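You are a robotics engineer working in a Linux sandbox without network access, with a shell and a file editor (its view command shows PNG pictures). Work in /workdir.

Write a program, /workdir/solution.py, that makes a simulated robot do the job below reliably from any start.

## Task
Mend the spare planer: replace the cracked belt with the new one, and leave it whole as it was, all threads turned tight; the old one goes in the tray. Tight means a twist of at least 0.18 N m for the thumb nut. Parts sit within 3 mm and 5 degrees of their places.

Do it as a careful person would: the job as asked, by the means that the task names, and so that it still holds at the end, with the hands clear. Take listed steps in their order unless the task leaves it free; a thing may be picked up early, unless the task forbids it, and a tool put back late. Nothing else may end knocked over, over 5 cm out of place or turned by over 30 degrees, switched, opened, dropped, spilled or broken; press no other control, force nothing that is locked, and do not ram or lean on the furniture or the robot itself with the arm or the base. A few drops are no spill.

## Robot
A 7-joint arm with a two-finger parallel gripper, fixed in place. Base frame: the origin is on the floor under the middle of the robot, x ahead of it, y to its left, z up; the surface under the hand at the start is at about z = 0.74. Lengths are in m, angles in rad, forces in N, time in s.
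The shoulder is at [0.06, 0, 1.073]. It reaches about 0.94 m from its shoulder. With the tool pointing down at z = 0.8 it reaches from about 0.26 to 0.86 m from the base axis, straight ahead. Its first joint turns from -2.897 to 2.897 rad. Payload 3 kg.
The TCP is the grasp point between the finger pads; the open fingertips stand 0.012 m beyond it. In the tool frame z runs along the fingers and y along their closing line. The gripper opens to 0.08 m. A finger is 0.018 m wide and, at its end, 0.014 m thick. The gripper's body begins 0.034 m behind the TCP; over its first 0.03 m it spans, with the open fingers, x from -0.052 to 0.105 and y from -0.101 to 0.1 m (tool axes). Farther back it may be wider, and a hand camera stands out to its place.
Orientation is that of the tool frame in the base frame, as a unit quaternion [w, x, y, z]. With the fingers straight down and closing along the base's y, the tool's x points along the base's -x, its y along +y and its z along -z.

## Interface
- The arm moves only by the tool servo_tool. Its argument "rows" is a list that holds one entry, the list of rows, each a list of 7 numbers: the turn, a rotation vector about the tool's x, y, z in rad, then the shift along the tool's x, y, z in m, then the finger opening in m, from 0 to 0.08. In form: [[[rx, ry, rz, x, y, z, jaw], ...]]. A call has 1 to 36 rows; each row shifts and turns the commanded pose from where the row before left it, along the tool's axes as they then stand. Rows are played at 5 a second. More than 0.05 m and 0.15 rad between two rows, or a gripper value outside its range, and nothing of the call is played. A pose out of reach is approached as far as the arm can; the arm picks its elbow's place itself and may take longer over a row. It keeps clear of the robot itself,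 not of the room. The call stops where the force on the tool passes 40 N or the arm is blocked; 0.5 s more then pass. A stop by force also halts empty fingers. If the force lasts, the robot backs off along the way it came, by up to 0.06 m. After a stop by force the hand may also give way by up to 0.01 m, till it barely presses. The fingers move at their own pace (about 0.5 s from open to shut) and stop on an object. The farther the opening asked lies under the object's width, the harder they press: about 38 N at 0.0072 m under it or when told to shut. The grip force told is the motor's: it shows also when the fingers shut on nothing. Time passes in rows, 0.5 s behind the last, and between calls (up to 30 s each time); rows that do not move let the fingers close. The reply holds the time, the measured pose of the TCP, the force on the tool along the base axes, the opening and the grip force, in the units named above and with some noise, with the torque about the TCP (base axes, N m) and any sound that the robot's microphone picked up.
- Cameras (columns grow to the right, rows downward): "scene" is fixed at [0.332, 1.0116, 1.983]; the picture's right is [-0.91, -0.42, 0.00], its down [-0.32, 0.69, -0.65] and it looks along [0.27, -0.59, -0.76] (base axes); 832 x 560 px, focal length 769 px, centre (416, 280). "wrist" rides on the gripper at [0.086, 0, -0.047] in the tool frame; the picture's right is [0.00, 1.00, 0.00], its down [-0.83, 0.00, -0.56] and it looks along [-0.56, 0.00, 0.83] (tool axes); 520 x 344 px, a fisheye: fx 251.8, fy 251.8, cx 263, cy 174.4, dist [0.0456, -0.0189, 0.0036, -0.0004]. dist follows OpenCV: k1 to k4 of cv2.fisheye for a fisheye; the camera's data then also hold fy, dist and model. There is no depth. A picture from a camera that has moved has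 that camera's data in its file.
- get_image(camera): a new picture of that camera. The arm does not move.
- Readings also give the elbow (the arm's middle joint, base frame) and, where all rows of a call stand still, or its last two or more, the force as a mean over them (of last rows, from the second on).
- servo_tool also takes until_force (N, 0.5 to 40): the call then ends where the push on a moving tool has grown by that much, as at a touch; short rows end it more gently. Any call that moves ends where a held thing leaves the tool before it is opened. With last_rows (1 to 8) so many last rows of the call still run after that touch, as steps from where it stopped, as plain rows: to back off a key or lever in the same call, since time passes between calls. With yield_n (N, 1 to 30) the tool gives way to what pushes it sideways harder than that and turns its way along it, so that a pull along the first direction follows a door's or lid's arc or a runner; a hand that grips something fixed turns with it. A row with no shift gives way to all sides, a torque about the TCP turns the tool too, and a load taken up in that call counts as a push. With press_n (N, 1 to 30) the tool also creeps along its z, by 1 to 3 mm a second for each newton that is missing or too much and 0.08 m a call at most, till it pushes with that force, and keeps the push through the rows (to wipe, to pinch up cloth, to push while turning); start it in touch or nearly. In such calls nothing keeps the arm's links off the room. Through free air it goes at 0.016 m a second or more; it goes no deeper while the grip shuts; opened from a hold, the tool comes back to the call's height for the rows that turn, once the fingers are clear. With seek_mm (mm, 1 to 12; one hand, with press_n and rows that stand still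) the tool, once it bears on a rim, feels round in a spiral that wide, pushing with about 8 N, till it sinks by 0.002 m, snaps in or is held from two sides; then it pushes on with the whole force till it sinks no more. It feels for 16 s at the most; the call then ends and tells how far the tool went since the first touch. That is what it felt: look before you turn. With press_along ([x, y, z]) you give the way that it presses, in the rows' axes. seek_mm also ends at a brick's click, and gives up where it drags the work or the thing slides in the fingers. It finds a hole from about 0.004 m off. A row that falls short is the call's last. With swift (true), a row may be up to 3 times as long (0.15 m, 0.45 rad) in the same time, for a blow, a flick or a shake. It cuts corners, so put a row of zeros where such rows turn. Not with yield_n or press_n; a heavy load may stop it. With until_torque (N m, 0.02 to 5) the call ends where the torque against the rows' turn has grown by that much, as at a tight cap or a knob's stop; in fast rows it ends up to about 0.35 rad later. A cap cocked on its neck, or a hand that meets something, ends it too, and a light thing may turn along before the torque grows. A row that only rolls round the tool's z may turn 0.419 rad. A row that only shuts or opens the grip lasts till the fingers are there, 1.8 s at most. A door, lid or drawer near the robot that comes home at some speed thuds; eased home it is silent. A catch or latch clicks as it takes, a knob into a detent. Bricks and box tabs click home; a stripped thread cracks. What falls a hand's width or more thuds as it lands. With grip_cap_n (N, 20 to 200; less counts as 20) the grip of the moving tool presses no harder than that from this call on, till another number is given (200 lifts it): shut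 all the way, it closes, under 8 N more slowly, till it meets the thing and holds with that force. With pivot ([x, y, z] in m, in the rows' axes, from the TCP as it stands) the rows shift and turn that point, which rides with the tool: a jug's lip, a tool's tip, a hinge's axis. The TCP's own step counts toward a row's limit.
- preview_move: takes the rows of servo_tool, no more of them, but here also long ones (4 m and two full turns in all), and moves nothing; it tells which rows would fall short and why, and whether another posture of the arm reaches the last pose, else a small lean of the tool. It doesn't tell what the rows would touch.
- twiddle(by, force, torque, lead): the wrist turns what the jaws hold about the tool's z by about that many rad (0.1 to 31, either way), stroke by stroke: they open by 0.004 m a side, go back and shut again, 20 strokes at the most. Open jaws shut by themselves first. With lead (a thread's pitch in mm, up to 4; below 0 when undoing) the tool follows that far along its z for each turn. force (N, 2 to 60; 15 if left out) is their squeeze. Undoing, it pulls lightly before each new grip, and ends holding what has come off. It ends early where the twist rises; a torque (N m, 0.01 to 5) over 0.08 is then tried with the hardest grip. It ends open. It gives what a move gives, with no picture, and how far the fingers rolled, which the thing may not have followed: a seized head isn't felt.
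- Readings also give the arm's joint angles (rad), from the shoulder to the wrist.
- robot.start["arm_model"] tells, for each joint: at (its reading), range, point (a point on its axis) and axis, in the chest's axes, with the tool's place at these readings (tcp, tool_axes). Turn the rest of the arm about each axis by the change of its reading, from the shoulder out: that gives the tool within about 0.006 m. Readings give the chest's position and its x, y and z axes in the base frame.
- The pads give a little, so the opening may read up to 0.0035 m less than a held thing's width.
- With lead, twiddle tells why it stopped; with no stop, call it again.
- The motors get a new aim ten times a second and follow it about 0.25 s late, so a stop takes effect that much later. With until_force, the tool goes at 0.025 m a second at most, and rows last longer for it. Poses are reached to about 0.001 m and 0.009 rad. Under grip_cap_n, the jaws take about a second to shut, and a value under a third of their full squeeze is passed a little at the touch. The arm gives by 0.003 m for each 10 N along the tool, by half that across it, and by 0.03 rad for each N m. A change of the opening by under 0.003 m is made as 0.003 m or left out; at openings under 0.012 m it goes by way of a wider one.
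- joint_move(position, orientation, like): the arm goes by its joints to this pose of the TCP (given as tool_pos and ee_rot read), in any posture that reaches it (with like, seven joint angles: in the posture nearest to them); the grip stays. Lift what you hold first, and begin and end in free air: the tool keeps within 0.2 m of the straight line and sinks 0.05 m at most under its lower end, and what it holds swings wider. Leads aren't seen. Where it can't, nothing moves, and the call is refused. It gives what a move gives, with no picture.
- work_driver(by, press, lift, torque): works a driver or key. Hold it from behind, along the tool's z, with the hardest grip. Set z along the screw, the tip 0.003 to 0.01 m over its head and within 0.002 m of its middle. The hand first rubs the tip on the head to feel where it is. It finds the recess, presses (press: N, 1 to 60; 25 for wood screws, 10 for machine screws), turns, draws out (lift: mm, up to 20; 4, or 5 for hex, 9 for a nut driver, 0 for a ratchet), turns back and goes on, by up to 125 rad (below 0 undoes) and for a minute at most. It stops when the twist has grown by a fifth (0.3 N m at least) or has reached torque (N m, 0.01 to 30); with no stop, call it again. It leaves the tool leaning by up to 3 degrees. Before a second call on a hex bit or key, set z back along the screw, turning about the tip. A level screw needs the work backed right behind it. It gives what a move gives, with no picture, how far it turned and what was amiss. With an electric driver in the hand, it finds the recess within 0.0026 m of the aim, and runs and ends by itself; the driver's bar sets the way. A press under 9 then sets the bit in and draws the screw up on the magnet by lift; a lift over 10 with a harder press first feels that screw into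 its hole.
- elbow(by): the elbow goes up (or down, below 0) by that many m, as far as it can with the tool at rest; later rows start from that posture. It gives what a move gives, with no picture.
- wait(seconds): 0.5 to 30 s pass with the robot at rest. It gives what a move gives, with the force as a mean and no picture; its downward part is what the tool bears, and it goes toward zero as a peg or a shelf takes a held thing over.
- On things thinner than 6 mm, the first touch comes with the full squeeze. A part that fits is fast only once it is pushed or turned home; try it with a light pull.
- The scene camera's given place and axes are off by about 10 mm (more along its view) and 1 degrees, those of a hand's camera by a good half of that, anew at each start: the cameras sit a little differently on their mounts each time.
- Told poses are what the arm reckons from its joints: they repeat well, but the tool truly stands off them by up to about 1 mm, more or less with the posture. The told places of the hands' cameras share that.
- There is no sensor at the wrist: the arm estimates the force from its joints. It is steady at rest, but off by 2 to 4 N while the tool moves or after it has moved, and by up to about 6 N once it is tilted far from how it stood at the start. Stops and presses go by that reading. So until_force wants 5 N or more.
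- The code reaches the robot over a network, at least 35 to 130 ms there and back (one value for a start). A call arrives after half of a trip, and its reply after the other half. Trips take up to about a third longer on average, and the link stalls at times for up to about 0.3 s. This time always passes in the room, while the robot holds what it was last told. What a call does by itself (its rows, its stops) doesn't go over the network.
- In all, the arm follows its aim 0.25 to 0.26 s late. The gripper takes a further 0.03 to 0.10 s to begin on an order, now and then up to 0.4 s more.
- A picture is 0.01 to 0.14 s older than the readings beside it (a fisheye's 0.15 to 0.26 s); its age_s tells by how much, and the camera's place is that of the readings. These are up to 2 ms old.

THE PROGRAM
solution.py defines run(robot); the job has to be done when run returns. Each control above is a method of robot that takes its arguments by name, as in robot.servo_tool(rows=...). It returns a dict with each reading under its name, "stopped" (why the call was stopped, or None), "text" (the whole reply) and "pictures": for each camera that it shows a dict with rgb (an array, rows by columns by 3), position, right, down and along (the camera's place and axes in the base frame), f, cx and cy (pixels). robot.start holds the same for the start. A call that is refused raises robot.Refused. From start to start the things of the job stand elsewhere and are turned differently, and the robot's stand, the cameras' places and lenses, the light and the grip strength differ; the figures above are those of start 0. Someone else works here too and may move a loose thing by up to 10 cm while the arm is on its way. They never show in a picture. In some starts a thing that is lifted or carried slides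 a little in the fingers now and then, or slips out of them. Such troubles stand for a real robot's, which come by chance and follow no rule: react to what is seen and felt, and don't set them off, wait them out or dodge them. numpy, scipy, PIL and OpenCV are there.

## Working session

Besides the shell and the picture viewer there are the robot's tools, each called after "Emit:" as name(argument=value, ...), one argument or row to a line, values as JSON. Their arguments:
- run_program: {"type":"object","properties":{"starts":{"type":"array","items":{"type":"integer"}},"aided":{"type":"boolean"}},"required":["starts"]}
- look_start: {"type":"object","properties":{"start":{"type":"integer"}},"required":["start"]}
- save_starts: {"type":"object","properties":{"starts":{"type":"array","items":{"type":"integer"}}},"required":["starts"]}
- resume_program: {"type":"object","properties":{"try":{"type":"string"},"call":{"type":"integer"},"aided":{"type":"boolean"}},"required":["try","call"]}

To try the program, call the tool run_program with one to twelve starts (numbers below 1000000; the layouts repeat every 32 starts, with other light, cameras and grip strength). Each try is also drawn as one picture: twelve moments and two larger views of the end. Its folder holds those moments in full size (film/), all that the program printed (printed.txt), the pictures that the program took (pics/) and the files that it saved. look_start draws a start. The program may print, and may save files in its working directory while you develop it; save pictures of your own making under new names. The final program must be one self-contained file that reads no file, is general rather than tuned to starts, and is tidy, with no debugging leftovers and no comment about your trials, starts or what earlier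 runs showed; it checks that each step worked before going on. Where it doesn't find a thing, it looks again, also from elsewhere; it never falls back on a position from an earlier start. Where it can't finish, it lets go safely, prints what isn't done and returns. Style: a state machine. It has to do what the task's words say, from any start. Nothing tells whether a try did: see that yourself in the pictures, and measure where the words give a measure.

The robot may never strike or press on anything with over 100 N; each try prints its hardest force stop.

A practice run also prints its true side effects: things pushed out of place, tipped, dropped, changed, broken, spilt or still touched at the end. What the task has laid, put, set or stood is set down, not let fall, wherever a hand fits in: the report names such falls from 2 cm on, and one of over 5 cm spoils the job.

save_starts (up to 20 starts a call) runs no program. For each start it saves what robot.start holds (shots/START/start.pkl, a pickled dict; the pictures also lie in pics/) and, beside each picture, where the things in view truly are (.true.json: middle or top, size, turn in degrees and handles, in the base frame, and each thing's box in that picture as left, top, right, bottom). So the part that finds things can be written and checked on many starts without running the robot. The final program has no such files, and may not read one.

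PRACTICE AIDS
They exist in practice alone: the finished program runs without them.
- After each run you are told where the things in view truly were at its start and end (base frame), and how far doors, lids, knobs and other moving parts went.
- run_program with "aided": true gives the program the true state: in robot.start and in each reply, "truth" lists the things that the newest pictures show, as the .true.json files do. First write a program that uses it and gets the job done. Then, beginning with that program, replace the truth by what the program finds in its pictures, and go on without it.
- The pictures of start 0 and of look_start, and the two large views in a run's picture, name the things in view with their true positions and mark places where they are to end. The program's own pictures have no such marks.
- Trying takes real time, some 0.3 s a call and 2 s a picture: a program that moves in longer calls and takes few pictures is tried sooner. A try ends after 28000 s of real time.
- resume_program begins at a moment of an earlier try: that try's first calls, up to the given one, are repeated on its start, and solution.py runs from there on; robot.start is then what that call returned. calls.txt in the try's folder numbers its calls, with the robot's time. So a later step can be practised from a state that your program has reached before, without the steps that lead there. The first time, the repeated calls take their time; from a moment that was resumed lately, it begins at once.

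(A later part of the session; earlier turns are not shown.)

```bash
cd /workdir && cat src/d_arm.py
```

```text
# ------------------------------------------------------------------------------ the arm

SHOULDER = np.array([0.06, 0.0, 1.073])
FULL_STRETCH = 0.708                        # from the shoulder to the wrist
MIDDLE_ROLL = np.radians(45)                # of the tool's yaw against the arm's azimuth
ROLL_PLAY = np.radians(150)
STEEP = np.radians(20)                      # a greater lean of the tool may bring the wrist to its end
FREE_Z = 1.12                               # over everything on the table
PLAIN_JOINTS = [-0.3, 0, 2.2, 0, 1.3, 0]    # all but the first, with the elbow up and the wrist straight
DOWN = frame(turn=np.diag([-1.0, 1.0, -1.0]))


class Trouble(Exception):
    """A step did not work out."""


class Slipped(Trouble):
    """The held part has left the fingers."""


def azimuth(point):
    return np.arctan2(point[1] - SHOULDER[1], point[0] - SHOULDER[0])


def pointing(at, yaw, lean=(0, 0)):
    """The tool with its fingers down, its camera behind the heading `yaw`, then leant about x and y."""
    return twist(np.r_[at, lean, 0]) @ frame(yaw=yaw) @ DOWN


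def posture(tool):
    """The arguments of `pointing` in one row, with the yaw counted as the wrist has to roll."""
    lean = unit(np.cross(-Z, tool[:3, 2])) * lean_of(tool)
    yaw = yaw_of(twist(np.r_[0, 0, 0, -lean]) @ tool @ DOWN)
    middle = azimuth(tool[:3, 3]) + MIDDLE_ROLL
    return np.r_[tool[:3, 3], middle + wrap(yaw - middle), lean[:2]]


def between(start, goal, pace, turn):
    """Tool frames after the start up to the goal, at most `pace` and `turn` apart."""
    a, b = posture(start), posture(goal)
    count = int(max(np.linalg.norm(b[:3] - a[:3]) / pace, np.linalg.norm(b[3:] - a[3:]) / turn)) + 1
    return [pointing(p[:3], p[3], p[4:]) for p in np.linspace(a, b, count + 1)[1:]]


def wrist_of(tool):
    """About where the arm's wrist is when the tool has this frame."""
    along = tool[:3, 2]
    flange = tool[:3, 3] - 0.207 * along
    out = flange - SHOULDER
    return flange - 0.088 * unit(out - along * (out @ along))


def stretch(tool):
    return np.linalg.norm(wrist_of(tool) - SHOULDER)


def reachable(tool):
    roll = posture(tool)[3] - azimuth(tool[:3, 3])
    return stretch(tool) < FULL_STRETCH and abs(roll - MIDDLE_ROLL) < ROLL_PLAY


def drawn_in(tool):
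    """The tool frame, drawn toward the robot as far as the arm's length asks."""
    while stretch(tool) > FULL_STRETCH + 0.003:
        tool = shifted(tool, -0.003 * heading(azimuth(tool[:3, 3])))
    return tool


def grid(x0, x1, y0, y1, z):
    return [(x, y, z) for x in np.linspace(x0, x1, int((x1 - x0) / 0.02) + 2)
            for y in np.linspace(y0, y1, int((y1 - y0) / 0.02) + 2)]


# The gripper's body with its ends, the bracket with the camera across it, and the flange over both.
PALM = np.vstack([grid(-0.031, 0.031, -0.06, 0.06, -0.034), grid(-0.017, 0.017, -0.101, 0.101, -0.04),
                  grid(-0.031, 0.031, -0.101, 0.101, -0.07), grid(-0.053, -0.04, -0.016, 0.016, -0.045),
                  grid(0.04, 0.085, -0.03, 0.03, -0.04), grid(0.09, 0.103, -0.02, 0.02, -0.054),
                  grid(0.08, 0.111, -0.03, 0.03, -0.07), grid(-0.062, 0.062, -0.062, 0.062, -0.11)])


def body_points(tool):
    """Points on the underside of the gripper's body and of the wrist."""
    return np.vstack([place(tool, PALM), wrist_of(tool) - 0.06 * Z + circle(0.06, 0.04)[0]])


def finger_points(tool, opening):
    return place(tool, [(x, side * (opening / 2 + y), z) for x in (-0.009, 0, 0.009) for side in (-1, 1)
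                        for y, z in ((0, 0.012), (0.007, 0.012), (0.014, 0.012), (0.018, -0.005), (0.032, -0.022))])


def lean_of(tool):
    return tilt_of(tool @ DOWN)


class Arm:
    """Moves the tool and keeps the latest readings; `aim` is the pose that the motors are told."""

    def __init__(self, robot):
        self.robot = robot
        self.read(robot.start)
        self.aim = self.pose
        self.jaw = min(self.opening, 0.08)
        self.mount, self.gains = np.eye(4), np.ones(3)
        self.least_opening = None       # under this, what was held is gone

    def read(self, reply):
        """Take in a reply; gives the reason for which the call was stopped, if any."""
        w, x, y, z = reply['ee_rot']
        self.pose = frame(reply['tool_pos'], turn=Rotation.from_quat([x, y, z, w]).as_matrix())
        self.opening, self.joints = reply['opening'], reply['joint angles']
        return reply['stopped'] or ''

    def settle(self, reply):
        """Take in the reply to a move and bring the aim in line with it."""
        stop = self.read(reply)
        gap = untwist(inverse(self.aim) @ self.pose)
        if np.greater(apart(self.aim, self.pose), (0.012, 0.07)).any():
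            stop = stop or 'it falls short'
        for part, jitter in ((gap[:3], 0.0008), (gap[3:], 0.009)):
            part *= 1.0 if stop else 0.3 + 0.7 * ramp(np.linalg.norm(part), jitter, 2.5 * jitter)
        self.aim = self.aim @ twist(gap)
        if self.least_opening is not None and self.opening < self.least_opening:
            self.least_opening = None
            raise Slipped('the part has slipped out of the fingers')
        return stop

    def rows(self, way):
        steps = [untwist(inverse(a) @ b) for a, b in zip([self.aim] + way, way)]
        return [[*map(float, step[3:]), *map(float, step[:3]), self.jaw] for step in steps]

    def play(self, way, **options):
        """Go through closely spaced tool frames; gives the reason for a stop on the way."""
        for first in range(0, len(way), 36):
            part = way[first:first + 36]
            if np.greater(apart(self.aim, part[0]), (0.049, 0.148)).any():
                return 'it falls short'
            reply = self.robot.servo_tool(rows=[self.rows(part)], **options)
            self.aim = part[-1]
            stop = self.settle(reply)
            if stop:
                return stop
        return ''

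    def follow(self, way, **options):
        """Play a way; slowly and up to a touch where the wrist may turn over and swing the arm round."""
        if max(map(lean_of, [self.aim] + way)) > STEEP or abs(self.joints[4]) > np.pi / 2:
            options.setdefault('until_force', 20)
        return self.play(way, **options)

    def move(self, goal, pace=0.02, **options):
        return self.follow(between(self.aim, goal, pace, 0.12), **options)

    def rise(self, by, pace=0.01):
        if self.move(drawn_in(shifted(self.aim, by * Z)), pace):
            raise Trouble('the hand was held back as it rose')

    def draw_back(self, by, pace=0.01):
        if self.move(drawn_in(self.aim @ frame(-by * Z)), pace):
            raise Trouble('the hand was held back')

    @property
    def winding(self):
        """How far the upper arm is rolled out of the upright plane through the hand."""
        return abs(self.joints[2])

    def lift_elbow(self):
        self.settle(self.robot.elbow(by=0.3))

    def ease_wrist(self, room):
        """Roll the tool until the last joint has this much room to either end."""
        low, high = self.robot.start['arm_model']['range'][6]
        by = np.clip(self.joints[6], low + room, high - room) - self.joints[6]
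        if by:
            self.play([self.aim @ frame(yaw=roll) for roll in np.linspace(0, by, int(abs(by) / 0.12) + 2)[1:]])

    def unwind(self):
        """Rise into free air and take the plain posture there."""
        self.ease_wrist(0.3)
        self.lift_elbow()
        self.move(drawn_in(lifted(self.aim, max(self.aim[2, 3], FREE_Z))))
        if self.pose[2, 3] < FREE_Z - 0.1:
            raise Trouble('the hand does not get into free air')
        yaw = azimuth(self.pose[:3, 3])
        self.aim = pointing(np.r_[SHOULDER[:2], FREE_Z] + 0.45 * heading(yaw), yaw)
        self.settle(self.robot.joint_move(position=self.aim[:3, 3].tolist(), orientation=quaternion(self.aim).tolist(),
                                          like=[float(yaw), *PLAIN_JOINTS]))

    def feel_down(self, goal, force, pace=0.004):
        """Go to the goal or to a touch before it; gives the height that is left."""
        self.move(goal, pace, until_force=force)
        return self.pose[2, 3] - goal[2, 3]

    def feel_round(self, radius_mm):
        """Bear on what lies under the hand and feel in a spiral for the place where it sinks."""
        self.play([self.aim] * 5, press_n=6, seek_mm=radius_mm)
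        self.aim = self.pose

    def grip(self, opening, **options):
        self.jaw, self.least_opening = opening, None
        self.play([self.aim], **options)

    def twiddle(self, **options):
        reply = self.robot.twiddle(**options)
        stop = self.read(reply)
        self.aim, self.jaw = self.pose, self.opening
        return stop, reply['fingers rolled']

    def can_reach(self, goal):
        rows = self.rows(between(self.aim, goal, 0.2, 0.8))
        return 'would fall short' not in self.robot.preview_move(rows=[rows])['text']

    def look(self):
        """A picture of the hand camera, taken at rest."""
        self.settle(self.robot.wait(seconds=0.5))
        picture = self.robot.get_image(camera='wrist')['pictures']['wrist']
        return View(picture, self.mount, self.gains, self.pose, self.opening)


# ------------------------------------------------------------------------------ the room

class Block:
    """An obstacle on the table: a rectangle in a frame, grown by `radius`, and its top.

    Its front rises with the `slope`.  A `rough` one only bounds a thing that has hollows.
    """

    def __init__(self, pose, x0, x1, y0, y1, top, radius=0.0, slope=1e3, rough=False):
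        self.seen_from, self.low, self.high = inverse(pose), np.array([x0, y0]), np.array([x1, y1])
        self.top, self.radius, self.slope, self.rough = top, radius, slope, rough

    def height(self, points, margin):
        flat, margin = place(self.seen_from, points)[:, :2], margin + self.radius
        inside = np.linalg.norm(flat - np.clip(flat, self.low, self.high), axis=1) <= margin
        front = TABLE_Z + self.slope * (flat[:, 0] - self.low[0] + margin)
        return np.where(inside, np.minimum(self.top, front), TABLE_Z)

    def holds(self, point):
        return self.height(point[None], 0.0)[0] > point[2]


def ground(blocks, points, margin=0.0):
    """The height of whatever stands within the margin of each point."""
    return np.max([np.full(len(points), TABLE_Z)] + [block.height(points, margin) for block in blocks], axis=0)


def bedrock(blocks, points, margin=0.0):
    """The height under which no part is to be had at each point; rough blocks have hollows near their tops."""
    return np.max([block.height(points, margin) - 0.025 * block.rough for block in blocks], axis=0)


def headroom(blocks, points, margin):
    """How far the points keep over whatever stands within the margin of them."""
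    return (points[:, 2] - ground(blocks, points, margin)).min()


# Steps of closeness: the margin round the points, the room under them, and the cost.
BODY_ROOM = [(0.025, 0.006, 0.0), (0.015, 0.006, 0.3), (0.008, 0.005, 1.3), (0.004, 0.003, 3.0)]
FINGER_ROOM = [(0.01, -0.001, 0.0), (0.005, -0.001, 0.5), (0.0015, -0.001, 1.5)]


def closeness(blocks, points, steps):
    return next((cost for margin, room, cost in steps if headroom(blocks, points, margin) > room), np.inf)


def crowding(blocks, beside, tool, opening):
    """A cost for how near the hand comes to the blocks, and its fingers to those beside them."""
    return (closeness(blocks, body_points(tool), BODY_ROOM)
            + closeness(beside, finger_points(tool, opening), FINGER_ROOM))


def way_over(blocks, stations, opening, load):
    """Tool frames that lead by the stations well over the blocks, with the load's points in the hand."""
    start, goal = stations[0], stations[-1]
    way = [start] + [tool for a, b in zip(stations, stations[1:]) for tool in between(a, b, 0.02, 0.12)]
    heights = np.array([tool[2, 3] for tool in way])
    room = [headroom(blocks, np.vstack([body_points(tool), finger_points(tool, opening), place(tool, load)]), 0.03)
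            for tool in way]
    heights = np.maximum(heights, heights - room + 0.02)
    steps_away = np.abs(np.subtract.outer(np.arange(len(way)), np.arange(len(way))))
    heights = (heights - 0.025 * np.maximum(steps_away - 1, 0)).max(1)
    heights = np.minimum(np.maximum.accumulate(heights), np.maximum.accumulate(heights[::-1])[::-1])
    corners = [start] + [drawn_in(lifted(tool, z)) for tool, z in zip(way, heights)] + [goal]
    return [tool for a, b in zip(corners, corners[1:]) if not np.allclose(a, b, atol=1e-5)
            for tool in between(a, b, 0.035, 0.13)]
```

```bash
cd /workdir && cat src/f_job.py
```

```text
# ------------------------------------------------------------------------------ the work at the bench

HOVER = 0.06            # the hand looks from this far over a hold
NEAR = 0.028            # and feels its way from this far
GENTLE = 20             # N with which the fingers first meet a part
TOPPLING = 0.35         # a part that is let go at a greater tilt may come to lie anyhow
CREDIBLE = 0.4          # the least support for a part that is seen where it is expected,
LIKELY = 0.56           # for one that is searched for,
CERTAIN = 0.64          # and for ending the search there

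# Views of the drive: the tool's yaw against the pulleys' line, and its place over the cover's top.
CALIBRATION_VIEWS = [(-90, 0, 0.03, 0.17), (-180, -0.01, 0, 0.14), (0, 0, 0.02, 0.14), (75, 0, 0.02, 0.07),
                     (0, 0.02, 0, 0.05), (-90, -0.06, -0.02, 0.07), (-90, 0.06, 0, 0.07), (-180, -0.02, 0, 0.05)]
CHECK_VIEWS = [(-180, -0.02, 0, 0.06), (-90, 0, 0, 0.06), (0, 0.02, 0, 0.06)]

# Places in the cradle's frame (x away from the robot, y to its left) that the camera searches from.
LOOKOUTS = [(0.02, 0.28), (-0.18, 0.0), (0.0, -0.3), (0.04, 0.0), (-0.2, 0.26), (-0.2, -0.26),
            (0.18, -0.2), (0.18, 0.14), (-0.06, 0.5), (-0.06, -0.52)]
TRAY_LOOKOUTS = [(0.0, -0.3), (-0.12, -0.35), (0.1, -0.4), (-0.03, 0.3)]
CARD_LOOKOUTS = [(0.0, 0.3), (0.03, 0.42), (-0.08, 0.22)]


class Bench:
    """What the robot knows of the work place, and its skills there."""

    def __init__(self, robot):
        self.robot, self.arm = robot, Arm(robot)
        self.nut, self.cover = Nut('thumb nut', True), Cover('belt cover', True)
        self.old_belt = Belt('cracked belt', True, OLD_BELT, 'streak')
        self.new_belt = Belt('new belt', False, NEW_BELT, 'yellow')
        self.parts = (self.nut, self.cover, self.old_belt, self.new_belt)
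        self.held = None
        self.drive = self.tray = self.card = self.table_view = None

    # -- the room

    @property
    def cradle(self):
        return lifted(self.drive, TABLE_Z) @ frame(yaw=-DRIVE_SKEW)

    def seat(self, part):
        return shifted(self.drive, part.seat * Z)

    def fixtures(self):
        """Blocks for all that stands on the table and for the parts that sit on the drive."""
        if self.drive is None:
            return []
        blocks = [Block(self.cradle, -0.057, 0.155, -0.184, 0.151, 0.755),                  # board
                  Block(self.cradle, -0.055, 0.015, -0.18, 0.145, 0.825, rough=True),       # walls
                  Block(self.cradle, 0.1, 0.15, -0.075, -0.025, 0.86, rough=True),          # rest of the handle
                  Block(self.cradle, -0.04, 0.138, -0.165, 0.129, PLATE_Z, rough=True)]     # planer
        for x0, x1, radius, top in ((0, 0, 0.007, STUD_TOP), (-HALF_SPAN, -HALF_SPAN, 0.017, PULLEY_TOP),
                                    (HALF_SPAN, HALF_SPAN, 0.011, PULLEY_TOP),
                                    (-HALF_SPAN, HALF_SPAN, 0.024, NUT_SEAT * self.cover.fitted),
                                    (0, 0, 0.013, (NUT_SEAT + 0.015) * self.nut.fitted)):
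            blocks.append(Block(self.drive, x0, x1, 0, 0, PLATE_Z + top, radius))
        if self.tray is not None:
            x, y = TRAY_INSIDE / 2 + 0.0015
            blocks.append(Block(self.tray, -x, x, -y, y, TRAY_FLOOR_Z))
            blocks += [Block(self.tray, *wall, TABLE_Z + TRAY_HEIGHT, 0.003)
                       for wall in ((-x, x, y, y), (-x, x, -y, -y), (x, x, -y, y), (-x, -x, -y, y))]
        if self.card is not None:
            width, height = CARD_SIZE
            blocks.append(Block(self.card, 0, height, -width / 2, width / 2,
                                TABLE_Z + height * np.sin(CARD_LEAN), slope=np.tan(CARD_LEAN)))
        return blocks

    def blocks(self, without=None):
        """The fixtures and the parts that lie about."""
        return self.fixtures() + [part.block() for part in self.parts if part.pose is not None
                                  and not (part.fitted or part.lost or part in (self.held, without))]

    # -- moving

    def detour(self, start, goal):
        """Stations that take a load between the drive and the cradle's sides over the bare table in front."""
        if start[2, 3] < goal[2, 3]:
            return self.detour(goal, start)[::-1]
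        (x, y, _), (x_low, y_low, _) = place(inverse(self.cradle), [start[:3, 3], goal[:3, 3]])
        if x < -0.1 or abs(y) > 0.17 or abs(y_low) < 0.17:
            return []
        lane = [lifted(shifted(start, self.cradle[:3, :3] @ [-0.16 - x, 0.25 * (y_low - y), 0]), goal[2, 3])]
        return lane + [shifted(goal, self.cradle[:3, :3] @ [-0.15 - x_low, 0, 0])] * int(x_low > -0.1)

    def travel(self, goal):
        """Bring the hand to the goal over everything in the way."""
        if self.arm.winding > 0.9:
            self.arm.lift_elbow()
            if self.arm.winding > 1.2:
                self.arm.unwind()
        stations, load = [self.arm.aim, goal], np.zeros((1, 3))
        if self.held is not None:
            load = place(self.held.grip, self.held.points)
            stations[1:1] = self.detour(*stations)
        distance, angle = apart(self.arm.aim, goal)
        if distance < 0.015 and angle < 0.1:
            stop = self.arm.move(goal, 0.005)
        else:
            stop = self.arm.follow(way_over(self.blocks(), stations, self.arm.jaw, load))
        if stop:
            raise Trouble('the arm was stopped on its way: ' + stop)

    def choose(self, options, blocks, beside):
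        """The best of the options (cost, tool frame, opening, anything) that the arm reaches.

        The hand has to keep clear of the blocks, and its fingers of those `beside`.
        """
        waiting, rated, refused = sorted(options, key=lambda option: -option[0]), [], []
        while (waiting or rated) and len(refused) < 15:
            if waiting and (not rated or waiting[-1][0] < rated[0][0]):
                cost, tool, opening, detail = waiting.pop()
                if reachable(tool):
                    roll = abs(posture(tool)[3] - posture(self.arm.aim)[3])
                    cost += (crowding(blocks, beside, tool, opening) + (0.03 if self.held is None else 0.12) * roll
                             + 0.5 * ramp(stretch(tool), FULL_STRETCH - 0.015, FULL_STRETCH))
                    if np.isfinite(cost):
                        heappush(rated, (cost, len(waiting), tool, detail))
                continue
            _, _, tool, detail = heappop(rated)
            if not any(np.less(apart(tool, other), (0.02, 0.12)).all() for other in refused):
                if self.arm.can_reach(tool):
                    return tool, detail
                refused.append(tool)
        raise Trouble('there is no way for the hand to get there')

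    # -- looking

    def look_at(self, point, height, turn=0.0):
        """A view of a point from about this height over it."""
        yaw = azimuth(point) + turn
        tool = drawn_in(pointing(point + height * Z - 0.2 * height * heading(yaw), yaw))
        room = headroom(self.blocks(), np.vstack([body_points(tool), finger_points(tool, self.arm.jaw)]), 0.03)
        self.travel(drawn_in(shifted(tool, max(0.0, 0.02 - room) * Z)))
        return self.arm.look()

    def views_of_drive(self, stations):
        views = []
        for yaw, x, y, z in stations:
            self.travel(drawn_in(self.drive @ pointing([x, y, NUT_SEAT + z], np.radians(yaw))))
            views.append(self.arm.look())
        return views

    def find_planer(self):
        """Find the closed drive, beginning where the scene camera shows the planer's colour."""
        places = [point for _, point in housing_places(View(self.robot.start['pictures']['scene']))]
        places += [SHOULDER + 0.7 * heading(angle) for angle in np.radians([0, 30, 60, 85, 15, -30, -60, -85])]
        for point in places:
            point = np.r_[point[:2], PLATE_Z]
            for _ in range(2):
                view = self.look_at(point, 0.23)
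                table = grid(point[0] - 0.3, point[0] + 0.3, point[1] - 0.3, point[1] + 0.3, TABLE_Z)
                view.gains = self.arm.gains = colour_gains([view], table)
                pose, backed = find_drive(view, point)
                if backed < 0.45:
                    break
                if np.linalg.norm(pose[:2, 3] - point[:2]) < 0.04 and backed > 0.65:
                    self.drive = lifted(pose, PLATE_Z)
                    return
                point = np.r_[pose[:2, 3], PLATE_Z]
        raise Trouble('the planer is not to be seen')

    def calibrate_camera(self):
        """Learn how the hand camera sits on its mount from views round the closed drive."""
        views = self.views_of_drive(CALIBRATION_VIEWS)
        self.arm.gains = colour_gains(views, place(self.cradle, grid(-0.26, -0.14, -0.16, 0.16, 0)))
        for view in views:
            view.gains, view.maps = self.arm.gains, {}
        drive, mount = calibrate_on_drive(views, self.drive)
        if np.median([support([view], CLOSED_DRIVE, drive) for view in views]) < 0.5:
            raise Trouble('the views of the drive do not agree')
        self.drive, self.arm.mount = drive, mount

    def lookouts(self, spots):
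        return [place(self.cradle, [*spot, 0]) for spot in spots]

    def find_card(self):
        """The card only stands in the way: where no view shows one, there is none to keep clear of."""
        for point in self.lookouts(CARD_LOOKOUTS):
            sightings = CARD_PATTERN.search(self.look_at(point, 0.28), place(self.cradle, [0.19, 0.34, 0]),
                                            TABLE_Z, 0.2, yaw_of(self.cradle), count=6)
            if sightings and sightings[0][2] > 0.5:
                self.card = sightings[0][1]
                return

    def find_tray(self):
        points = self.lookouts(TRAY_LOOKOUTS)
        for point in points if self.tray is None else [self.tray[:3, 3]] + points:
            sightings = TRAY_PATTERN.search(self.look_at(point, 0.25), point, TABLE_Z, 0.2, yaw_of(self.cradle))
            if sightings and sightings[0][2] > 0.5:
                self.tray = sightings[0][1]
                return
        raise Trouble('the tray is not to be seen')

    def review_drive(self, views):
        """Bring the drive's pose up to date."""
        shape = OPEN_DRIVE if not self.cover.fitted else CLOSED_DRIVE if self.nut.fitted else COVER
        pose, backed = fit(views, shape, self.drive)
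        if backed < 0.35:
            raise Trouble('the drive is not where it was')
        self.drive = pose

    def views_round(self, point, height):
        """Views of a point from three sides."""
        turns = np.radians([-75, 0, 75]) * (1 if posture(self.arm.aim)[3] < azimuth(point) else -1)
        return [self.look_at(point, height, turn) for turn in turns]

    def search_round(self, part, point):
        """The pose of a part near a point, seen from afar and then from close by, and the support for it."""
        fixtures = self.fixtures()
        point = np.r_[point[:2], ground(fixtures, point[None])[0]]
        views = self.views_round(point, 0.2)
        pose, backed = find_part(views, part, point, 0.18, fixtures)
        if backed < CREDIBLE:
            return None, 0.0
        point = place(pose, part.middle)
        return find_part(views + self.views_round(point, 0.08), part, point, 0.08, fixtures)

    def locate(self, part):
        """Search for a loose part: where it was last, then from all round the cradle."""
        points = self.lookouts(LOOKOUTS)
        if part.pose is not None:
            points = [part.centre] + sorted(points, key=lambda point: np.linalg.norm(point - part.centre))
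        part.lost, part.fitted = True, False
        best = None, LIKELY
        for point in points:
            best = max(best, self.search_round(part, point), key=lambda found: found[1])
            if best[1] > CERTAIN:
                break
        if best[0] is None:
            raise Trouble(f'the {part.name} is not to be seen')
        part.put_at(best[0], ground(self.fixtures(), place(best[0], [part.middle]))[0])
        part.fitted = part.is_on(self.seat(part))

    def review(self, part):
        """Look at a part from where the hand is; search for it if it is gone."""
        view = self.arm.look()
        if part.fitted:
            self.review_drive([view])
            part.pose = self.seat(part)
            return
        pose, backed = fit([view], part.shape, part.pose, FLAT, (12, 8, 5, 3, 2, 2), about=part.footprint)
        if backed > CREDIBLE:
            part.pose = pose
        else:
            self.locate(part)

    def inspect(self, part):
        """See how the held part lies in the fingers, where it can slide and swivel."""
        view = self.arm.look()
        nudges = [np.zeros(6)] + [sign * np.eye(6)[k] * part.slide for sign in (-0.8, 0.8) for k in (0, 2, 4)]
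        fits = [fit([view], part.shape, view.tool @ twist(nudge) @ part.grip, part.slide, (14, 10, 6, 4, 3, 2, 2),
                    part.held_mask, view.tool) for nudge in nudges]
        pose, backed = max(fits, key=lambda found: found[1])
        pose, backed = fits[0] if fits[0][1] > backed - 0.1 else (pose, backed)
        if backed > CREDIBLE:
            part.grip = inverse(view.tool) @ pose
        return view

    def is_seated(self, part):
        """Whether views from three sides show the part in its place on the drive."""
        views = self.views_of_drive(CHECK_VIEWS)
        part.pose, backed = fit(views, part.shape, self.seat(part), LEVEL if part is self.nut else LOOSE,
                                (12, 8, 5, 3, 2, 2))
        part.fitted = backed > CREDIBLE and part.is_on(self.seat(part))
        part.lost = not part.fitted
        if part.fitted:
            self.review_drive(views)
        return part.fitted

    # -- handling

    def best_hold(self, part):
        """The tool frame and the hold with which the part is best taken as it lies, or else dragged."""
        def options(holds):
            for hold in holds:
                tool = part.pose @ hold.tool
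                misses = sum(np.less(apart(tool, miss), (0.01, 0.3)).all() for miss in part.misses)
                yield hold.cost + 2 * misses, tool, hold.opening, hold

        blocks = self.blocks(without=part)
        if part.fitted:
            return self.choose(options(hold for hold in part.holds() if hold.cost < 0.5), blocks, [])
        beside = [block for block in blocks if not (block.rough and block.holds(part.centre))]
        try:
            return self.choose(options(part.holds()), blocks, beside)
        except Trouble:
            part.lost = True
            found = self.choose(options(part.drags()), blocks, beside)
            part.lost = False
            return found

    def come_over(self, part):
        """Hover over the best hold of the part until it lies as expected; gives the hold.

        Where it is hidden from there, a search that finds it unmoved does as well.
< truncated lines 298-399 >
...f.arm.rise(0.015)
            return
        raise Trouble(f'the {part.name} does not come into the open')

    def clings(self, part, gap):
        """Whether the part has gone along with one of the pads, which have opened by the gap."""
        view = self.arm.look()
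        fits = [fit([view], part.shape, view.tool @ frame(side * gap * Y) @ part.grip, (0.003,) * 3 + (0.03,) * 3,
                    (5, 3, 2, 2), about=view.tool) for side in (0, -1, 1)]
        pose, backed = max(fits, key=lambda found: found[1])
        between_pads = place(pose @ inverse(part.grip), np.zeros(3))
        return backed > CREDIBLE and abs(place(inverse(view.tool), between_pads)[1]) > 0.6 * gap

    def let_go(self):
        """Open the fingers and draw them back; an upright part that clings to a pad is gripped and let go anew."""
        part, self.held = self.held, None
        part.pose, gap = self.arm.pose @ part.grip, (part.hold.opening - self.arm.opening) / 2
        self.arm.grip(part.hold.opening)
        for _ in range(3):
            if tilt_of(part.pose) > TOPPLING or not self.clings(part, gap):
                break
            self.arm.grip(0.0, grip_cap_n=GENTLE)
            self.arm.grip(part.hold.opening)
        self.arm.draw_back(0.02, 0.005)
        self.arm.draw_back(HOVER - 0.02)

    def lay_options(self, part, targets, leans):
        """Tool frames that lay the held part at the targets (cost, pose).

        The part is level, leans outward, or gives as much as the hand needs to stand less aslant.
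        A hand that lies nearly flat has to point away from the robot, or the forearm comes too low.
        """
        options = []
        for cost, target in targets:
            level, middle = target @ inverse(part.grip), place(target, part.middle)
            outward, upward = np.cross(heading(azimuth(middle)), Z), unit(np.cross(level[:3, 2], -Z))
            gives = [lean_of(level) - most for most in np.radians([70, 60, 49, 40, 32, 24, 12])]
            turns = [lean * outward for lean in np.radians(leans)] + [give * upward for give in gives if give > 0]
            for turn in turns:
                tool = turned(level, middle, turn)
                points = np.vstack([place(tool @ part.grip, part.points), finger_points(tool, part.hold.opening)])
                if lean_of(tool) < np.radians(71 if tool[:3, 2] @ heading(azimuth(middle)) > 0.8 else 50):
                    options.append((cost + 14 * np.linalg.norm(turn), resting(tool, points, target[2, 3]),
                                    part.hold.opening, target))
        return options

    def lay_down(self, part, targets, leans):
        """Set the held part down at the best of the targets and let go of it."""
        blocks = self.blocks()
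        tool, target = self.choose(self.lay_options(part, targets, leans), blocks, blocks)
        self.travel(drawn_in(shifted(tool, 0.04 * Z)))
        self.inspect(part)
        targets = [(cost + 5 * apart(target, other)[0] + apart(target, other)[1], other) for cost, other in targets]
        tool, target = self.choose(self.lay_options(part, targets, leans), blocks, blocks)
        self.travel(drawn_in(shifted(tool, 0.04 * Z)))
        self.arm.move(shifted(tool, 0.02 * Z), 0.01)
        if self.arm.feel_down(shifted(tool, -0.001 * Z), 6) > 0.012:
            raise Trouble(f'something is in the way of the {part.name}')
        self.let_go()
        if tilt_of(part.pose) > TOPPLING:
            self.locate(part)
        else:
            part.pose = frame([*part.pose[:2, 3], target[2, 3]], yaw_of(part.pose))
            self.review(part)

    def park(self, part):
        """Lay the held part on bare table in front of the cradle."""
        wish = np.array([-0.165, -0.13 if part is self.cover else 0.0 if part is self.nut else 0.1])
        blocks, targets = self.blocks(), []
        for x in (-0.145, -0.165, -0.19):
            for y in np.arange(-0.25, 0.26, 0.04):
                for yaw in np.radians(range(0, 360, 30)):
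                    target = self.cradle @ frame([x, y, 0], yaw)
                    points = place(target, part.points)
                    if ground(blocks, points, 0.035).max() > TABLE_Z:
                        continue
                    around = place(target, 1.3 * part.points * [1, 1, 0])[None]
                    bare = self.table_view.read(self.table_view.map('table'), self.table_view.project(around)).mean()
                    askew = 0.0 if part is self.nut else abs(np.sin(yaw))
                    targets.append((5 * np.linalg.norm([x, y] - wish) + 3 * (1 - bare) + 0.5 * askew, target))
        if not targets:
            raise Trouble('there is no free place on the table')
        self.lay_down(part, sorted(targets, key=lambda target: target[0])[:120], (0, -12, 12))

    def in_tray(self, points):
        """How far the points keep inside the tray's walls."""
        inside = place(inverse(self.tray), points)[:, :2]
        return (TRAY_INSIDE / 2 - np.abs(inside)).min()

    def scrap(self, part):
        """Lay the held part in the tray."""
        points = np.vstack([part.points, finger_points(inverse(part.grip), part.hold.opening)])
        targets = []
        for x in np.arange(-0.03, 0.031, 0.01):
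            for y in np.arange(-0.03, 0.031, 0.01):
                for yaw in np.radians(range(0, 360, 15)):
                    target = lifted(self.tray, TRAY_FLOOR_Z) @ frame([x, y, 0], yaw)
                    gap = self.in_tray(place(target, points))
                    if gap > 0.006:
                        targets.append((0.03 / gap, target))
        self.lay_down(part, targets, (0, 5, 10, 15))

    def put_on(self, part):
        """Bring the held part down onto the drive; gives the height that is left over its seat."""
        def goal():
            turn = yaw_of(self.cradle) - yaw_of(self.drive @ inverse(part.grip) @ DOWN) if part is self.nut else 0.0
            return self.seat(part) @ frame(yaw=turn) @ inverse(part.grip)

        self.travel(shifted(goal(), (part.fall + 0.02) * Z))
        self.inspect(part)
        if not part.is_held_well():
            raise Trouble(f'the {part.name} has moved in the fingers')
        tool = goal()
        self.arm.move(shifted(tool, part.fall * Z), 0.005)
        left = self.arm.feel_down(shifted(tool, -0.0005 * Z), 6, 0.002)
        for radius, too_high in ((3, min(part.play, 0.002)), (5, part.play)):
            if left > too_high:
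                self.arm.feel_round(radius)
                left = self.arm.pose[2, 3] - tool[2, 3]
        return left


# ------------------------------------------------------------------------------ the job

class State(Enum):
    SURVEY = 'find the planer, the tray and the new belt'
    UNSCREW_NUT = 'take off the thumb nut'
    PARK_NUT = 'lay the thumb nut aside'
    LIFT_COVER = 'take off the belt cover'
    PARK_COVER = 'lay the belt cover aside'
    PULL_OLD_BELT = 'take off the cracked belt'
    SCRAP_OLD_BELT = 'lay the cracked belt in the tray'
    TAKE_NEW_BELT = 'take the new belt'
    FIT_NEW_BELT = 'put the new belt on the pulleys'
    TAKE_COVER = 'take the belt cover'
    FIT_COVER = 'put the belt cover back'
    TAKE_NUT = 'take the thumb nut'
    START_NUT = 'put the thumb nut on its stud'
    TIGHTEN_NUT = 'turn the thumb nut tight'
    DONE = 'done'


# Where the job goes on after trouble in a state that begins with a part in the hand.
FALL_BACK = {State.PARK_NUT: State.UNSCREW_NUT, State.PARK_COVER: State.LIFT_COVER,
             State.SCRAP_OLD_BELT: State.PULL_OLD_BELT, State.FIT_NEW_BELT: State.TAKE_NEW_BELT,
             State.FIT_COVER: State.TAKE_COVER, State.START_NUT: State.TAKE_NUT, State.TIGHTEN_NUT: State.TAKE_NUT}
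MOST_VISITS = 8
TIGHT = 0.35            # N m asked of the wrist, whose reading is rough


class Job(Bench):
    """The state machine.  Each state has a method of its name that gives the next state."""

    def __init__(self, robot):
        super().__init__(robot)
        self.visits = Counter()

    def run(self):
        state = State.SURVEY
        while state is not State.DONE and self.visits[state] < MOST_VISITS:
            self.visits[state] += 1
            try:
                state = getattr(self, state.name.lower())()
            except (Trouble, self.robot.Refused) as trouble:
                print(f'Trouble in "{state.value}": {trouble}')
                self.free_hand(isinstance(trouble, Slipped))
                state = FALL_BACK.get(state, state)
        self.withdraw()
        steps = list(State)
        undone = [step.value for step in steps[steps.index(state):-1]]
        print('Not done: ' + '; '.join(undone) if undone else 'The planer has its new belt.')

    def free_hand(self, slipped):
        """After trouble: get clear, lay down what is still held, and straighten the arm."""
        for attempt in range(3):
            try:
                if slipped and self.held is not None:
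                    self.held.pose, self.held.lost = self.arm.pose @ self.held.grip, True
                    self.held = None
                if self.arm.aim[2, 3] < PLATE_Z + 0.15:
                    self.arm.move(drawn_in(shifted(self.arm.aim, 0.04 * Z)), 0.01)
                if not slipped and (self.held is None or attempt):
                    self.arm.unwind()
                if self.held is not None:
                    self.park(self.held)
                return
            except (Trouble, self.robot.Refused) as trouble:
                slipped = isinstance(trouble, Slipped)
        self.withdraw()

    def withdraw(self):
        """Set what is held down where it is, and bring the empty hand well over the work."""
        try:
            if self.held is not None:
                self.held.lost = True
                self.arm.feel_down(lifted(self.arm.aim, TABLE_Z), 6)
                self.let_go()
            self.arm.move(drawn_in(lifted(self.arm.aim, max(self.arm.aim[2, 3], PLATE_Z + 0.2))))
        except (Trouble, self.robot.Refused) as trouble:
            print(f'Trouble in getting clear: {trouble}')
            if isinstance(trouble, Slipped):
                self.held = None

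    def is_aside(self, part):
        """Whether a part that has been off the drive lies on the table, out of the way."""
        if part.lost:
            self.locate(part)
        return not part.fitted and part.lowest < TABLE_Z + 0.003

    def survey(self):
        self.drive = None
        self.find_planer()
        self.calibrate_camera()
        self.find_card()
        self.locate(self.new_belt)
        self.table_view = self.look_at(place(self.cradle, [-0.17, 0.0, 0]), 0.3)
        self.find_tray()
        return State.UNSCREW_NUT

    def unscrew_nut(self):
        if self.is_aside(self.nut):
            return State.LIFT_COVER
        self.take(self.nut)
        return State.PARK_NUT

    def park_nut(self):
        self.park(self.nut)
        return State.LIFT_COVER if self.is_aside(self.nut) else State.UNSCREW_NUT

    def lift_cover(self):
        if self.is_aside(self.cover):
            return State.PULL_OLD_BELT
        self.take(self.cover)
        return State.PARK_COVER

    def park_cover(self):
        self.park(self.cover)
        return State.PULL_OLD_BELT if self.is_aside(self.cover) else State.LIFT_COVER

    def is_scrapped(self):
        part = self.old_belt
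        return not part.fitted and self.in_tray(place(part.pose, part.points)) > -0.005

    def take_until(self, part, is_good):
        """Take a part; as long as only an awkward hold reaches it, lay it in the open and take it anew."""
        for _ in range(5):
            self.take(part)
            if is_good():
                return
            self.park(part)
        raise Trouble(f'the {part.name} cannot be held well')

    def pull_old_belt(self):
        """Also a belt that has fallen into the tray is taken up, to be set down there."""
        self.find_tray()
        if self.visits[State.PULL_OLD_BELT] == MOST_VISITS and self.is_scrapped():
            print('Not done: the cracked belt has fallen into the tray and could not be set down anew')
            return State.TAKE_NEW_BELT
        self.take_until(self.old_belt, lambda: lean_of(inverse(self.old_belt.grip)) < 0.45)
        return State.SCRAP_OLD_BELT

    def scrap_old_belt(self):
        self.scrap(self.old_belt)
        self.find_tray()
        return State.TAKE_NEW_BELT if self.is_scrapped() else State.PULL_OLD_BELT

    def take_new_belt(self):
        self.take_until(self.new_belt, self.new_belt.is_held_well)
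        return State.FIT_NEW_BELT

    def fit_new_belt(self):
        if self.put_on(self.new_belt) > 0.007:
            raise Trouble('the new belt does not go over the pulleys')
        self.let_go()
        if not self.is_seated(self.new_belt):
            raise Trouble('the new belt does not sit on the pulleys')
        return State.TAKE_COVER

    def take_cover(self):
        self.take_until(self.cover, self.cover.is_held_well)
        return State.FIT_COVER

    def fit_cover(self):
        if self.put_on(self.cover) > 0.006:
            raise Trouble('the belt cover does not go over the drive')
        self.let_go()
        if not self.is_seated(self.cover):
            raise Trouble('the belt cover does not sit on its plate')
        return State.TAKE_NUT

    def take_nut(self):
        self.take_until(self.nut, self.nut.is_held_well)
        return State.START_NUT

    def start_nut(self):
        if self.put_on(self.nut) > self.nut.play:
            raise Trouble('the thumb nut does not find its stud')
        self.held, self.arm.least_opening, self.nut.fitted = None, None, True
        return State.TIGHTEN_NUT

    def turn_nut(self, by, torque):
        """Turn the nut on, with the fingertips clear of the cover; gives how far, and whether the twist rose."""
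        lowest = PLATE_Z + NUT_SEAT + 0.0145
        if self.arm.pose[2, 3] < lowest:
            self.arm.move(lifted(self.arm.aim, lowest + 0.001))
        stop, rolled = self.arm.twiddle(by=by, force=30, torque=torque, lead=1000 * LEAD)
        return rolled, 'torque asked' in stop

    def tighten_nut(self):
        """The wrist's reading is rough: a rise of the twist counts only at the thread's end, and is tried again."""
        total, tight = 0.0, False
        for torque in (TIGHT,) * 5 + (0.85 * TIGHT,) * 3:
            rolled, rose = self.turn_nut(31, torque)
            total += rolled
            tight = rose and total > 2 * np.pi * (THREAD / LEAD - 0.2)
            if tight:
                self.turn_nut(2, torque)
                break
        self.arm.grip(self.nut.hold.opening)
        self.arm.ease_wrist(1.5)
        self.arm.rise(HOVER)
        if not (self.is_seated(self.nut) and tight and self.nut.pose[2, 3] < PLATE_Z + NUT_SEAT + 0.0015):
            raise Trouble('the thumb nut is not tight')
        return State.DONE


def run(robot):
    Job(robot).run()
```

```bash
cd /workdir && sed -n 292,405p src/f_job.py; cat dev/resume_tail.py; cat dev/resume_nut.py; cat dev/mk_state.py; cat drop.sh; cat rs.sh; cat lg.sh
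```

```text
            return found

    def come_over(self, part):
        """Hover over the best hold of the part until it lies as expected; gives the hold.

        Where it is hidden from there, a search that finds it unmoved does as well.
        """
        if part.fitted:
            part.pose = self.seat(part)
        elif part.pose is None or part.lost:
            self.locate(part)
        confirmed = False
        for _ in range(5):
            tool, hold = self.best_hold(part)
            hover, centre = drawn_in(shifted(tool, (HOVER - NEAR) * Z - NEAR * hold.down)), part.centre
            self.arm.jaw = hold.opening
            try:
                self.travel(hover)
            except Trouble:
                part.misses.append(tool)
                raise
            if confirmed:
                return hold
            self.review(part)
            if apart(hover, self.arm.aim)[0] > 0.005:
                confirmed = np.linalg.norm(part.centre - centre) < 0.003
            elif np.less(apart(tool, part.pose @ hold.tool), (0.006, 0.06)).all():
                return hold
        raise Trouble(f'the {part.name} does not stay where it is seen')

    def miss(self, part, hold, reason):
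        """Give up a hold: open the fingers and go back the way they came."""
        part.misses.append(part.pose @ hold.tool)
        part.lost = not part.fitted
        self.arm.grip(hold.opening)
        self.arm.move(shifted(self.arm.aim, -NEAR * hold.down), 0.01)
        raise Trouble(f'the fingers {reason} the {part.name}')

    def go_round(self, part, hold):
        """Lower the open fingers round the part."""
        tool = part.pose @ hold.tool
        self.arm.move(shifted(tool, -NEAR * hold.down), 0.01)
        if self.arm.feel_down(tool, 8) > 0.003:
            self.miss(part, hold, 'came down on something at')

    def shut_on(self, part, hold):
        """Shut the fingers, gently at first, and check by their opening that they have the part."""
        for cap in (GENTLE, part.squeeze):
            self.arm.grip(0.0, grip_cap_n=cap)
        if not hold.width[0] < self.arm.opening < hold.width[1]:
            self.miss(part, hold, 'have not got')
        self.held, part.hold, part.grip, part.fitted = part, hold, hold.grip, False
        self.arm.least_opening = hold.width[0]

    def slide(self, part, hold):
        """Draw a hooked part into the open, toward the robot; in the tray, to its middle."""
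        part.lost, part.slides = True, part.slides + 1
        blocks, start, points = self.blocks(), self.arm.aim, place(part.pose, part.points)
        finger = min(finger_points(start, hold.opening), key=lambda point: np.linalg.norm(point - part.centre))
        x, y, _ = place(inverse(self.cradle), finger)

        def cost(aside, shift):
            cramped = [min(crowding(blocks, blocks, tool, hold.opening), 99)
                       + 20 * (headroom(blocks, points + tool[:3, 3] - start[:3, 3], 0.01) < -0.006)
                       for tool in between(start, shifted(start, shift), 0.01, 0.1)]
            return np.mean(cramped) + 3 * abs(abs(y + aside) - 0.29) * (x > -0.06) + abs(aside)

        if self.in_tray(part.centre[None]) > 0:
            shift = (self.tray[:3, 3] - part.centre) * [1, 1, 0]
        else:
            _, shift = min(((aside, self.cradle[:3, :3] @ [min(-0.21 - x, -0.03), aside, 0])
                            for aside in np.arange(-0.15, 0.16, 0.03)), key=lambda way: cost(*way))
        self.arm.move(shifted(start, shift), 0.01, until_force=14)
        part.pose = shifted(part.pose, (self.arm.pose[:3, 3] - start[:3, 3]) * [1, 1, 0])
        self.arm.move(shifted(self.arm.aim, 0.004 * Z - 0.006 * unit(shift)))
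        self.arm.rise(HOVER)

    def unscrew(self, hold):
        """Turn the nut off its stud; where the wrist does not tell that it is off, a light pull does."""
        loose = shifted(self.seat(self.nut), THREAD * Z) @ hold.tool
        for _ in range(7):
            stop, _ = self.arm.twiddle(by=-31, force=20, torque=0.8, lead=-1000 * LEAD)
            if 'come off' not in stop:
                if self.arm.pose[2, 3] < loose[2, 3] + 0.002:
                    continue
                self.arm.move(frame(loose[:3, 3], turn=self.arm.aim[:3, :3]), 0.003)
            self.shut_on(self.nut, hold)
            if not self.arm.move(shifted(self.arm.aim, 0.012 * Z), 0.003, until_force=12):
                return
            self.arm.grip(hold.opening)
            self.held = None
            self.arm.move(frame(loose[:3, 3] - 0.001 * Z, turn=self.arm.aim[:3, :3]), 0.003)
        raise Trouble('the thumb nut does not come off')

    def take(self, part):
        """Grip a part and lift it; one that the hand cannot grip where it lies is first slid into the open."""
        for _ in range(4):
            hold = self.come_over(part)
            self.go_round(part, hold)
            if hold.width is None:
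                self.slide(part, hold)
                continue
            if part is self.nut and part.fitted:
                self.unscrew(hold)
            else:
                self.shut_on(part, hold)
            self.arm.rise(0.02, 0.004)
            self.arm.rise(0.015)
            return
        raise Trouble(f'the {part.name} does not come into the open')

    def clings(self, part, gap):
        """Whether the part has gone along with one of the pads, which have opened by the gap."""
        view = self.arm.look()

def restore(robot, path):
    j = Job(Spy(robot)); s = pickle.load(open(path, 'rb'))
    j.drive, j.tray, j.card, j.arm.mount = s['drive'], s['tray'], s['card'], s['mount']
    for p, (pose, lost, fitted, grip) in zip(j.parts, s['parts']):
        p.pose, p.lost, p.fitted, p.grip = pose, lost, fitted, grip
    return j
def fk(model, q):
    T = np.eye(4); pts = []
    for a, p, ax, v in zip(model['at'], model['point'], model['axis'], q):
        pts.append(place(T, np.array(p)) + [0, 0, 1.0731])
        R = Rotation.from_rotvec(unit(np.array(ax)) * (v - a)).as_matrix()
        T = T @ frame(np.array(p) - R @ p, turn=R)
    return np.array(pts)
def run(robot):
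    j = Job(Spy(robot)); c = pickle.load(open(CAL, 'rb'))
    j.drive, j.arm.mount, j.arm.gains = c['drive'], c['mount'], c['gains']
    j.tray = j.cradle @ frame([.025, -.293, 0]); j.card = j.cradle @ frame([.19, .34, 0])
    j.old_belt.fitted = False; j.new_belt.fitted = True; j.nut.fitted = False
    for p in (j.new_belt, j.cover): p.pose = j.seat(p)
    j.nut.pose = j.cradle @ frame([-.08, 0, 0]); j.nut.lost = True
    j.table_view = j.look_at(place(j.cradle, [-0.17, 0.0, 0]), 0.3)
    Job.survey = lambda self: State.TAKE_NUT
    try: j.run()
    except Exception:
        log(traceback.format_exc()); raise
# mk_state.py RUN x y yaw_deg : mount, gains and drive from the pictures of a run without logs
import sys,json,glob,pickle,numpy as np
from PIL import Image
exec(open('/workdir/dev/final_042.py').read())
run_=sys.argv[1]; x,y,yaw=map(float,sys.argv[2:5]); first=int(sys.argv[5])
fs=sorted(glob.glob(f'/workdir/runs/{run_}/pics/*_wrist.png'),key=lambda f:int(f.split('/')[-1].split('_')[0]))
def V(f):
    d=json.load(open(f[:-3]+'json')); d['rgb']=np.asarray(Image.open(f).convert('RGB')); return View(d)
for f in fs[:13]: print(f.split('/')[-1],V(f).eye.round(3))
views=[V(f) for f in fs[first:first+8]]
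drive=frame([x,y,PLATE_Z],np.radians(yaw)); cradle=lifted(drive,TABLE_Z)@frame(yaw=-DRIVE_SKEW)
gains=colour_gains(views,place(cradle,grid(-0.26,-0.14,-0.16,0.16,0)))
for v in views: v.gains,v.maps=gains,{}
drive,mount=calibrate_on_drive(views,drive)
print(drive[:3,3],np.degrees(yaw_of(drive)),untwist(mount),[round(support([v],CLOSED_DRIVE,drive),2) for v in views])
pickle.dump(dict(drive=drive,mount=mount,gains=gains),open(f'/workdir/runs/{run_}/cal.pkl','wb'))
#!/bin/bash
# drop.sh salt chance : dev build with injected drops
cd /workdir; ./build.sh dev; (echo "SALT, CHANCE = $1, $2"; cat dev/z_drop.py) >> solution.py
#!/bin/bash
# rs.sh RUN : troubles and searches
grep -E '^(!|> (locate|search_round))|passed its limit|blocked|Trace|Error' runs/$1/log.txt | grep -vE "^! (put_on|find_tray): dropped" | sed -E 's/yaw //g; s/array\(//; s/  +/ /g' | awk '/search_round/{s=$0; if (s ~ /0\.[89][0-9]?\)$/ || s ~ /1\.0\)$/) next} {print}' | sed -E "s/'\[[0-9. -]+tilt/'[tilt/" | cut -c1-${2:-150}
#!/bin/bash
# lg.sh run : high-level log
grep -E '^(=|>|!|Trace|  File|[A-Za-z]*Error)|stopped|preview|sound|heard' runs/$1/log.txt | cut -c1-${2:-200}
```

```bash
cd /workdir && cat dev/z_debug.py; ls runs | tail -30; ls runs/045_start25 | head -50
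```

```text
# ======== dev only
import pickle, time, traceback
np.set_printoptions(legacy='1.25', suppress=True, linewidth=250)
_log = None
def log(*a):
    global _log
    if _log is None: _log = open('log.txt', 'w')
    print(*a, file=_log, flush=True)
def _f(T): return f"[{T[0,3]*1e3:.1f} {T[1,3]*1e3:.1f} {T[2,3]*1e3:.1f} yaw {np.degrees(yaw_of(T)):.1f} tilt {np.degrees(tilt_of(T)):.1f}]" if T is not None else None
def _t(T):
    p = posture(T); return f"[{p[0]*1e3:.1f} {p[1]*1e3:.1f} {p[2]*1e3:.1f} yaw {np.degrees(p[3]):.1f} lean {np.degrees(p[4:]).round(1)}]"
class Spy:
    def __init__(s, r): s.r = r; s.start = r.start; s.Refused = r.Refused; s.n = 0; s.truth = {}
    def __getattr__(s, name):
        def call(**k):
            rep = getattr(s.r, name)(**k); s.n += 1
            if 'truth' in rep:
                s.truth = {t['name']: t for t in rep['truth']}
            if name == 'get_image':
                log(f'  #{s.n} pic', [(n, t['centre'], t.get('yaw'), t.get('tilt')) for n, t in s.truth.items() if n in ('belt', 'cracked belt', 'belt cover', 'thumb nut')] or '')
            elif name == 'preview_move':
                if 'short' in rep['text']: log(f'  #{s.n} preview', rep['text'][:200])
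            else:
                extra = [l[:170] for l in rep['text'].split('\n') if not l.startswith(('elbow', 'chest', 'time_s', 'tool_pos', 'ee_rot', 'force', 'mean f', 'ft_t', 'opening', 'finger_f', 'joint'))]
                opt = {a: b for a, b in k.items() if a != 'rows'}
                if name != 'wait' or extra: log(f"  #{s.n} {name[:5]} {len(k['rows'][0]) if 'rows' in k else ''} {opt or ''} t={rep['time_s']} p={rep['tool_pos']} F={rep['force']} w={rep['opening']} q3={rep['joint angles'][2]:.2f} q7={rep['joint angles'][6]:.2f}", *extra)
            return rep
        return call
def _tr(s, p):
    t = s.robot.truth.get('belt' if p is s.new_belt else p.name)
    if t is None: return 'no truth'
    mid = p.middle if p is not s.nut else np.array([0, 0, .0075])
    return f"TRUTH off {((place(p.pose, mid) - t['centre']) * 1e3).round().astype(int)} tilt {t.get('tilt')} in cradle {(place(inverse(s.cradle), t['centre']) * 1e3).round().astype(int)}"
def _wrap(cls, name, show):
    old = getattr(cls, name)
    def new(self, *a, **k):
        try: r = old(self, *a, **k)
        except Trouble as e:
            log(f'! {name}: {e}'); raise
        log(f'> {name}', show(self, r, *a)); return r
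    setattr(cls, name, new)
_fit = fit
_last = [0]
def fit(*a, **k):
    r = _fit(*a, **k); _last[0] = round(r[1], 2); return r
_wrap(Bench, 'find_planer', lambda s, r: _f(s.drive))
_wrap(Bench, 'calibrate_camera', lambda s, r: (_f(s.drive), (untwist(s.arm.mount) * [1e3, 1e3, 1e3, 57.3, 57.3, 57.3]).round(1)))
_wrap(Bench, 'find_card', lambda s, r: _f(s.card))
_wrap(Bench, 'find_tray', lambda s, r: _f(s.tray))
_wrap(Bench, 'review_drive', lambda s, r, v: (_f(s.drive), _last[0]))
_wrap(Bench, 'locate', lambda s, r, p: (p.name, _f(p.pose), p.fitted, _tr(s, p)))
_wrap(Bench, 'search_round', lambda s, r, p, at: (p.name, s.robot.n, (place(inverse(s.cradle), at)[:2] * 1e3).round(), _f(r[0]), round(r[1], 2)))
_wrap(Bench, 'review', lambda s, r, p: (p.name, _f(p.pose), _last[0], _tr(s, p)))
_wrap(Bench, 'inspect', lambda s, r, p: (p.name, 'tool on part', _t(inverse(p.grip)), 'part', _f(s.arm.pose @ p.grip), round(support([r], p.shape, r.tool @ p.grip, p.held_mask), 2)))
_wrap(Bench, 'is_seated', lambda s, r, p: (p.name, r, _f(p.pose), _f(s.seat(p))))
_wrap(Bench, 'choose', lambda s, r, *a: (_t(r[0]), round(stretch(r[0]), 3), getattr(r[1], 'cost', '')))
_wrap(Bench, 'clings', lambda s, r, p, g: (p.name, r))
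_wrap(Bench, 'put_on', lambda s, r, p: (p.name, round(r * 1e3, 1)))
def _state(name):
    old = getattr(Job, name)
    def new(self):
        log(f'=== {name} (call {self.robot.n}, cpu {time.process_time():.0f})')
        pickle.dump(self.snapshot(), open(f'state_{self.robot.n:04d}_{name}.pkl', 'wb'))
        return old(self)
    setattr(Job, name, new)
def _snap(s):
    return dict(drive=s.drive, tray=s.tray, card=s.card, mount=s.arm.mount, parts=[(p.pose, p.lost, p.fitted, p.grip) for p in s.parts], held=None if s.held is None else s.parts.index(s.held), jaw=s.arm.jaw)
Job.snapshot = _snap
for _s in list(State)[:-1]: _state(_s.name.lower())
_look = Arm.look
def _keep(self):
    self.settle(self.robot.wait(seconds=0.5))
    picture = self.robot.get_image(camera='wrist')['pictures']['wrist']
    d = dict(picture); d['rgb'] = cv2.imencode('.png', np.asarray(picture['rgb'], np.uint8))[1]
    pickle.dump((d, self.mount, self.pose, self.opening, self.robot.truth), open(f'view_{self.robot.n:04d}.pkl', 'wb'))
    return View(picture, self.mount, self.gains, self.pose, self.opening)
Arm.look = _keep
def run(robot):
    try: Job(Spy(robot)).run()
    except Exception:
        log(traceback.format_exc()); raise
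041_start13
041_start14
041_start16
041_start17
041_start2
041_start4
042_start71
042_start72
042_start73
042_start74
042_start75
042_start76
042_start77
042_start78
042_start79
042_start80
042_start81
042_start82
043_start82
044_start82
045_start18
045_start19
045_start20
045_start22
045_start23
045_start24
045_start25
045_start26
045_start28
045_start9
calls.txt
film
film.png
log.txt
pics
printed.txt
solution.py
state_0000_survey.pkl
state_0057_unscrew_nut.pkl
state_0071_park_nut.pkl
state_0086_lift_cover.pkl
state_0096_park_cover.pkl
state_0111_pull_old_belt.pkl
state_0124_scrap_old_belt.pkl
state_0142_take_new_belt.pkl
state_0179_fit_new_belt.pkl
state_0198_take_cover.pkl
state_0208_fit_cover.pkl
state_0213_take_cover.pkl
state_0241_fit_cover.pkl
state_0260_take_nut.pkl
state_0270_start_nut.pkl
state_0272_take_nut.pkl
state_0350_take_nut.pkl
state_0361_take_nut.pkl
state_0373_take_nut.pkl
state_0383_take_nut.pkl
state_0451_start_nut.pkl
state_0457_tighten_nut.pkl
view_0003.pkl
view_0006.pkl
view_0009.pkl
view_0012.pkl
view_0015.pkl
view_0018.pkl
view_0021.pkl
view_0024.pkl
view_0027.pkl
view_0030.pkl
view_0033.pkl
view_0036.pkl
view_0039.pkl
view_0042.pkl
view_0045.pkl
view_0048.pkl
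view_0051.pkl
view_0054.pkl
view_0057.pkl
view_0061.pkl
view_0075.pkl
```

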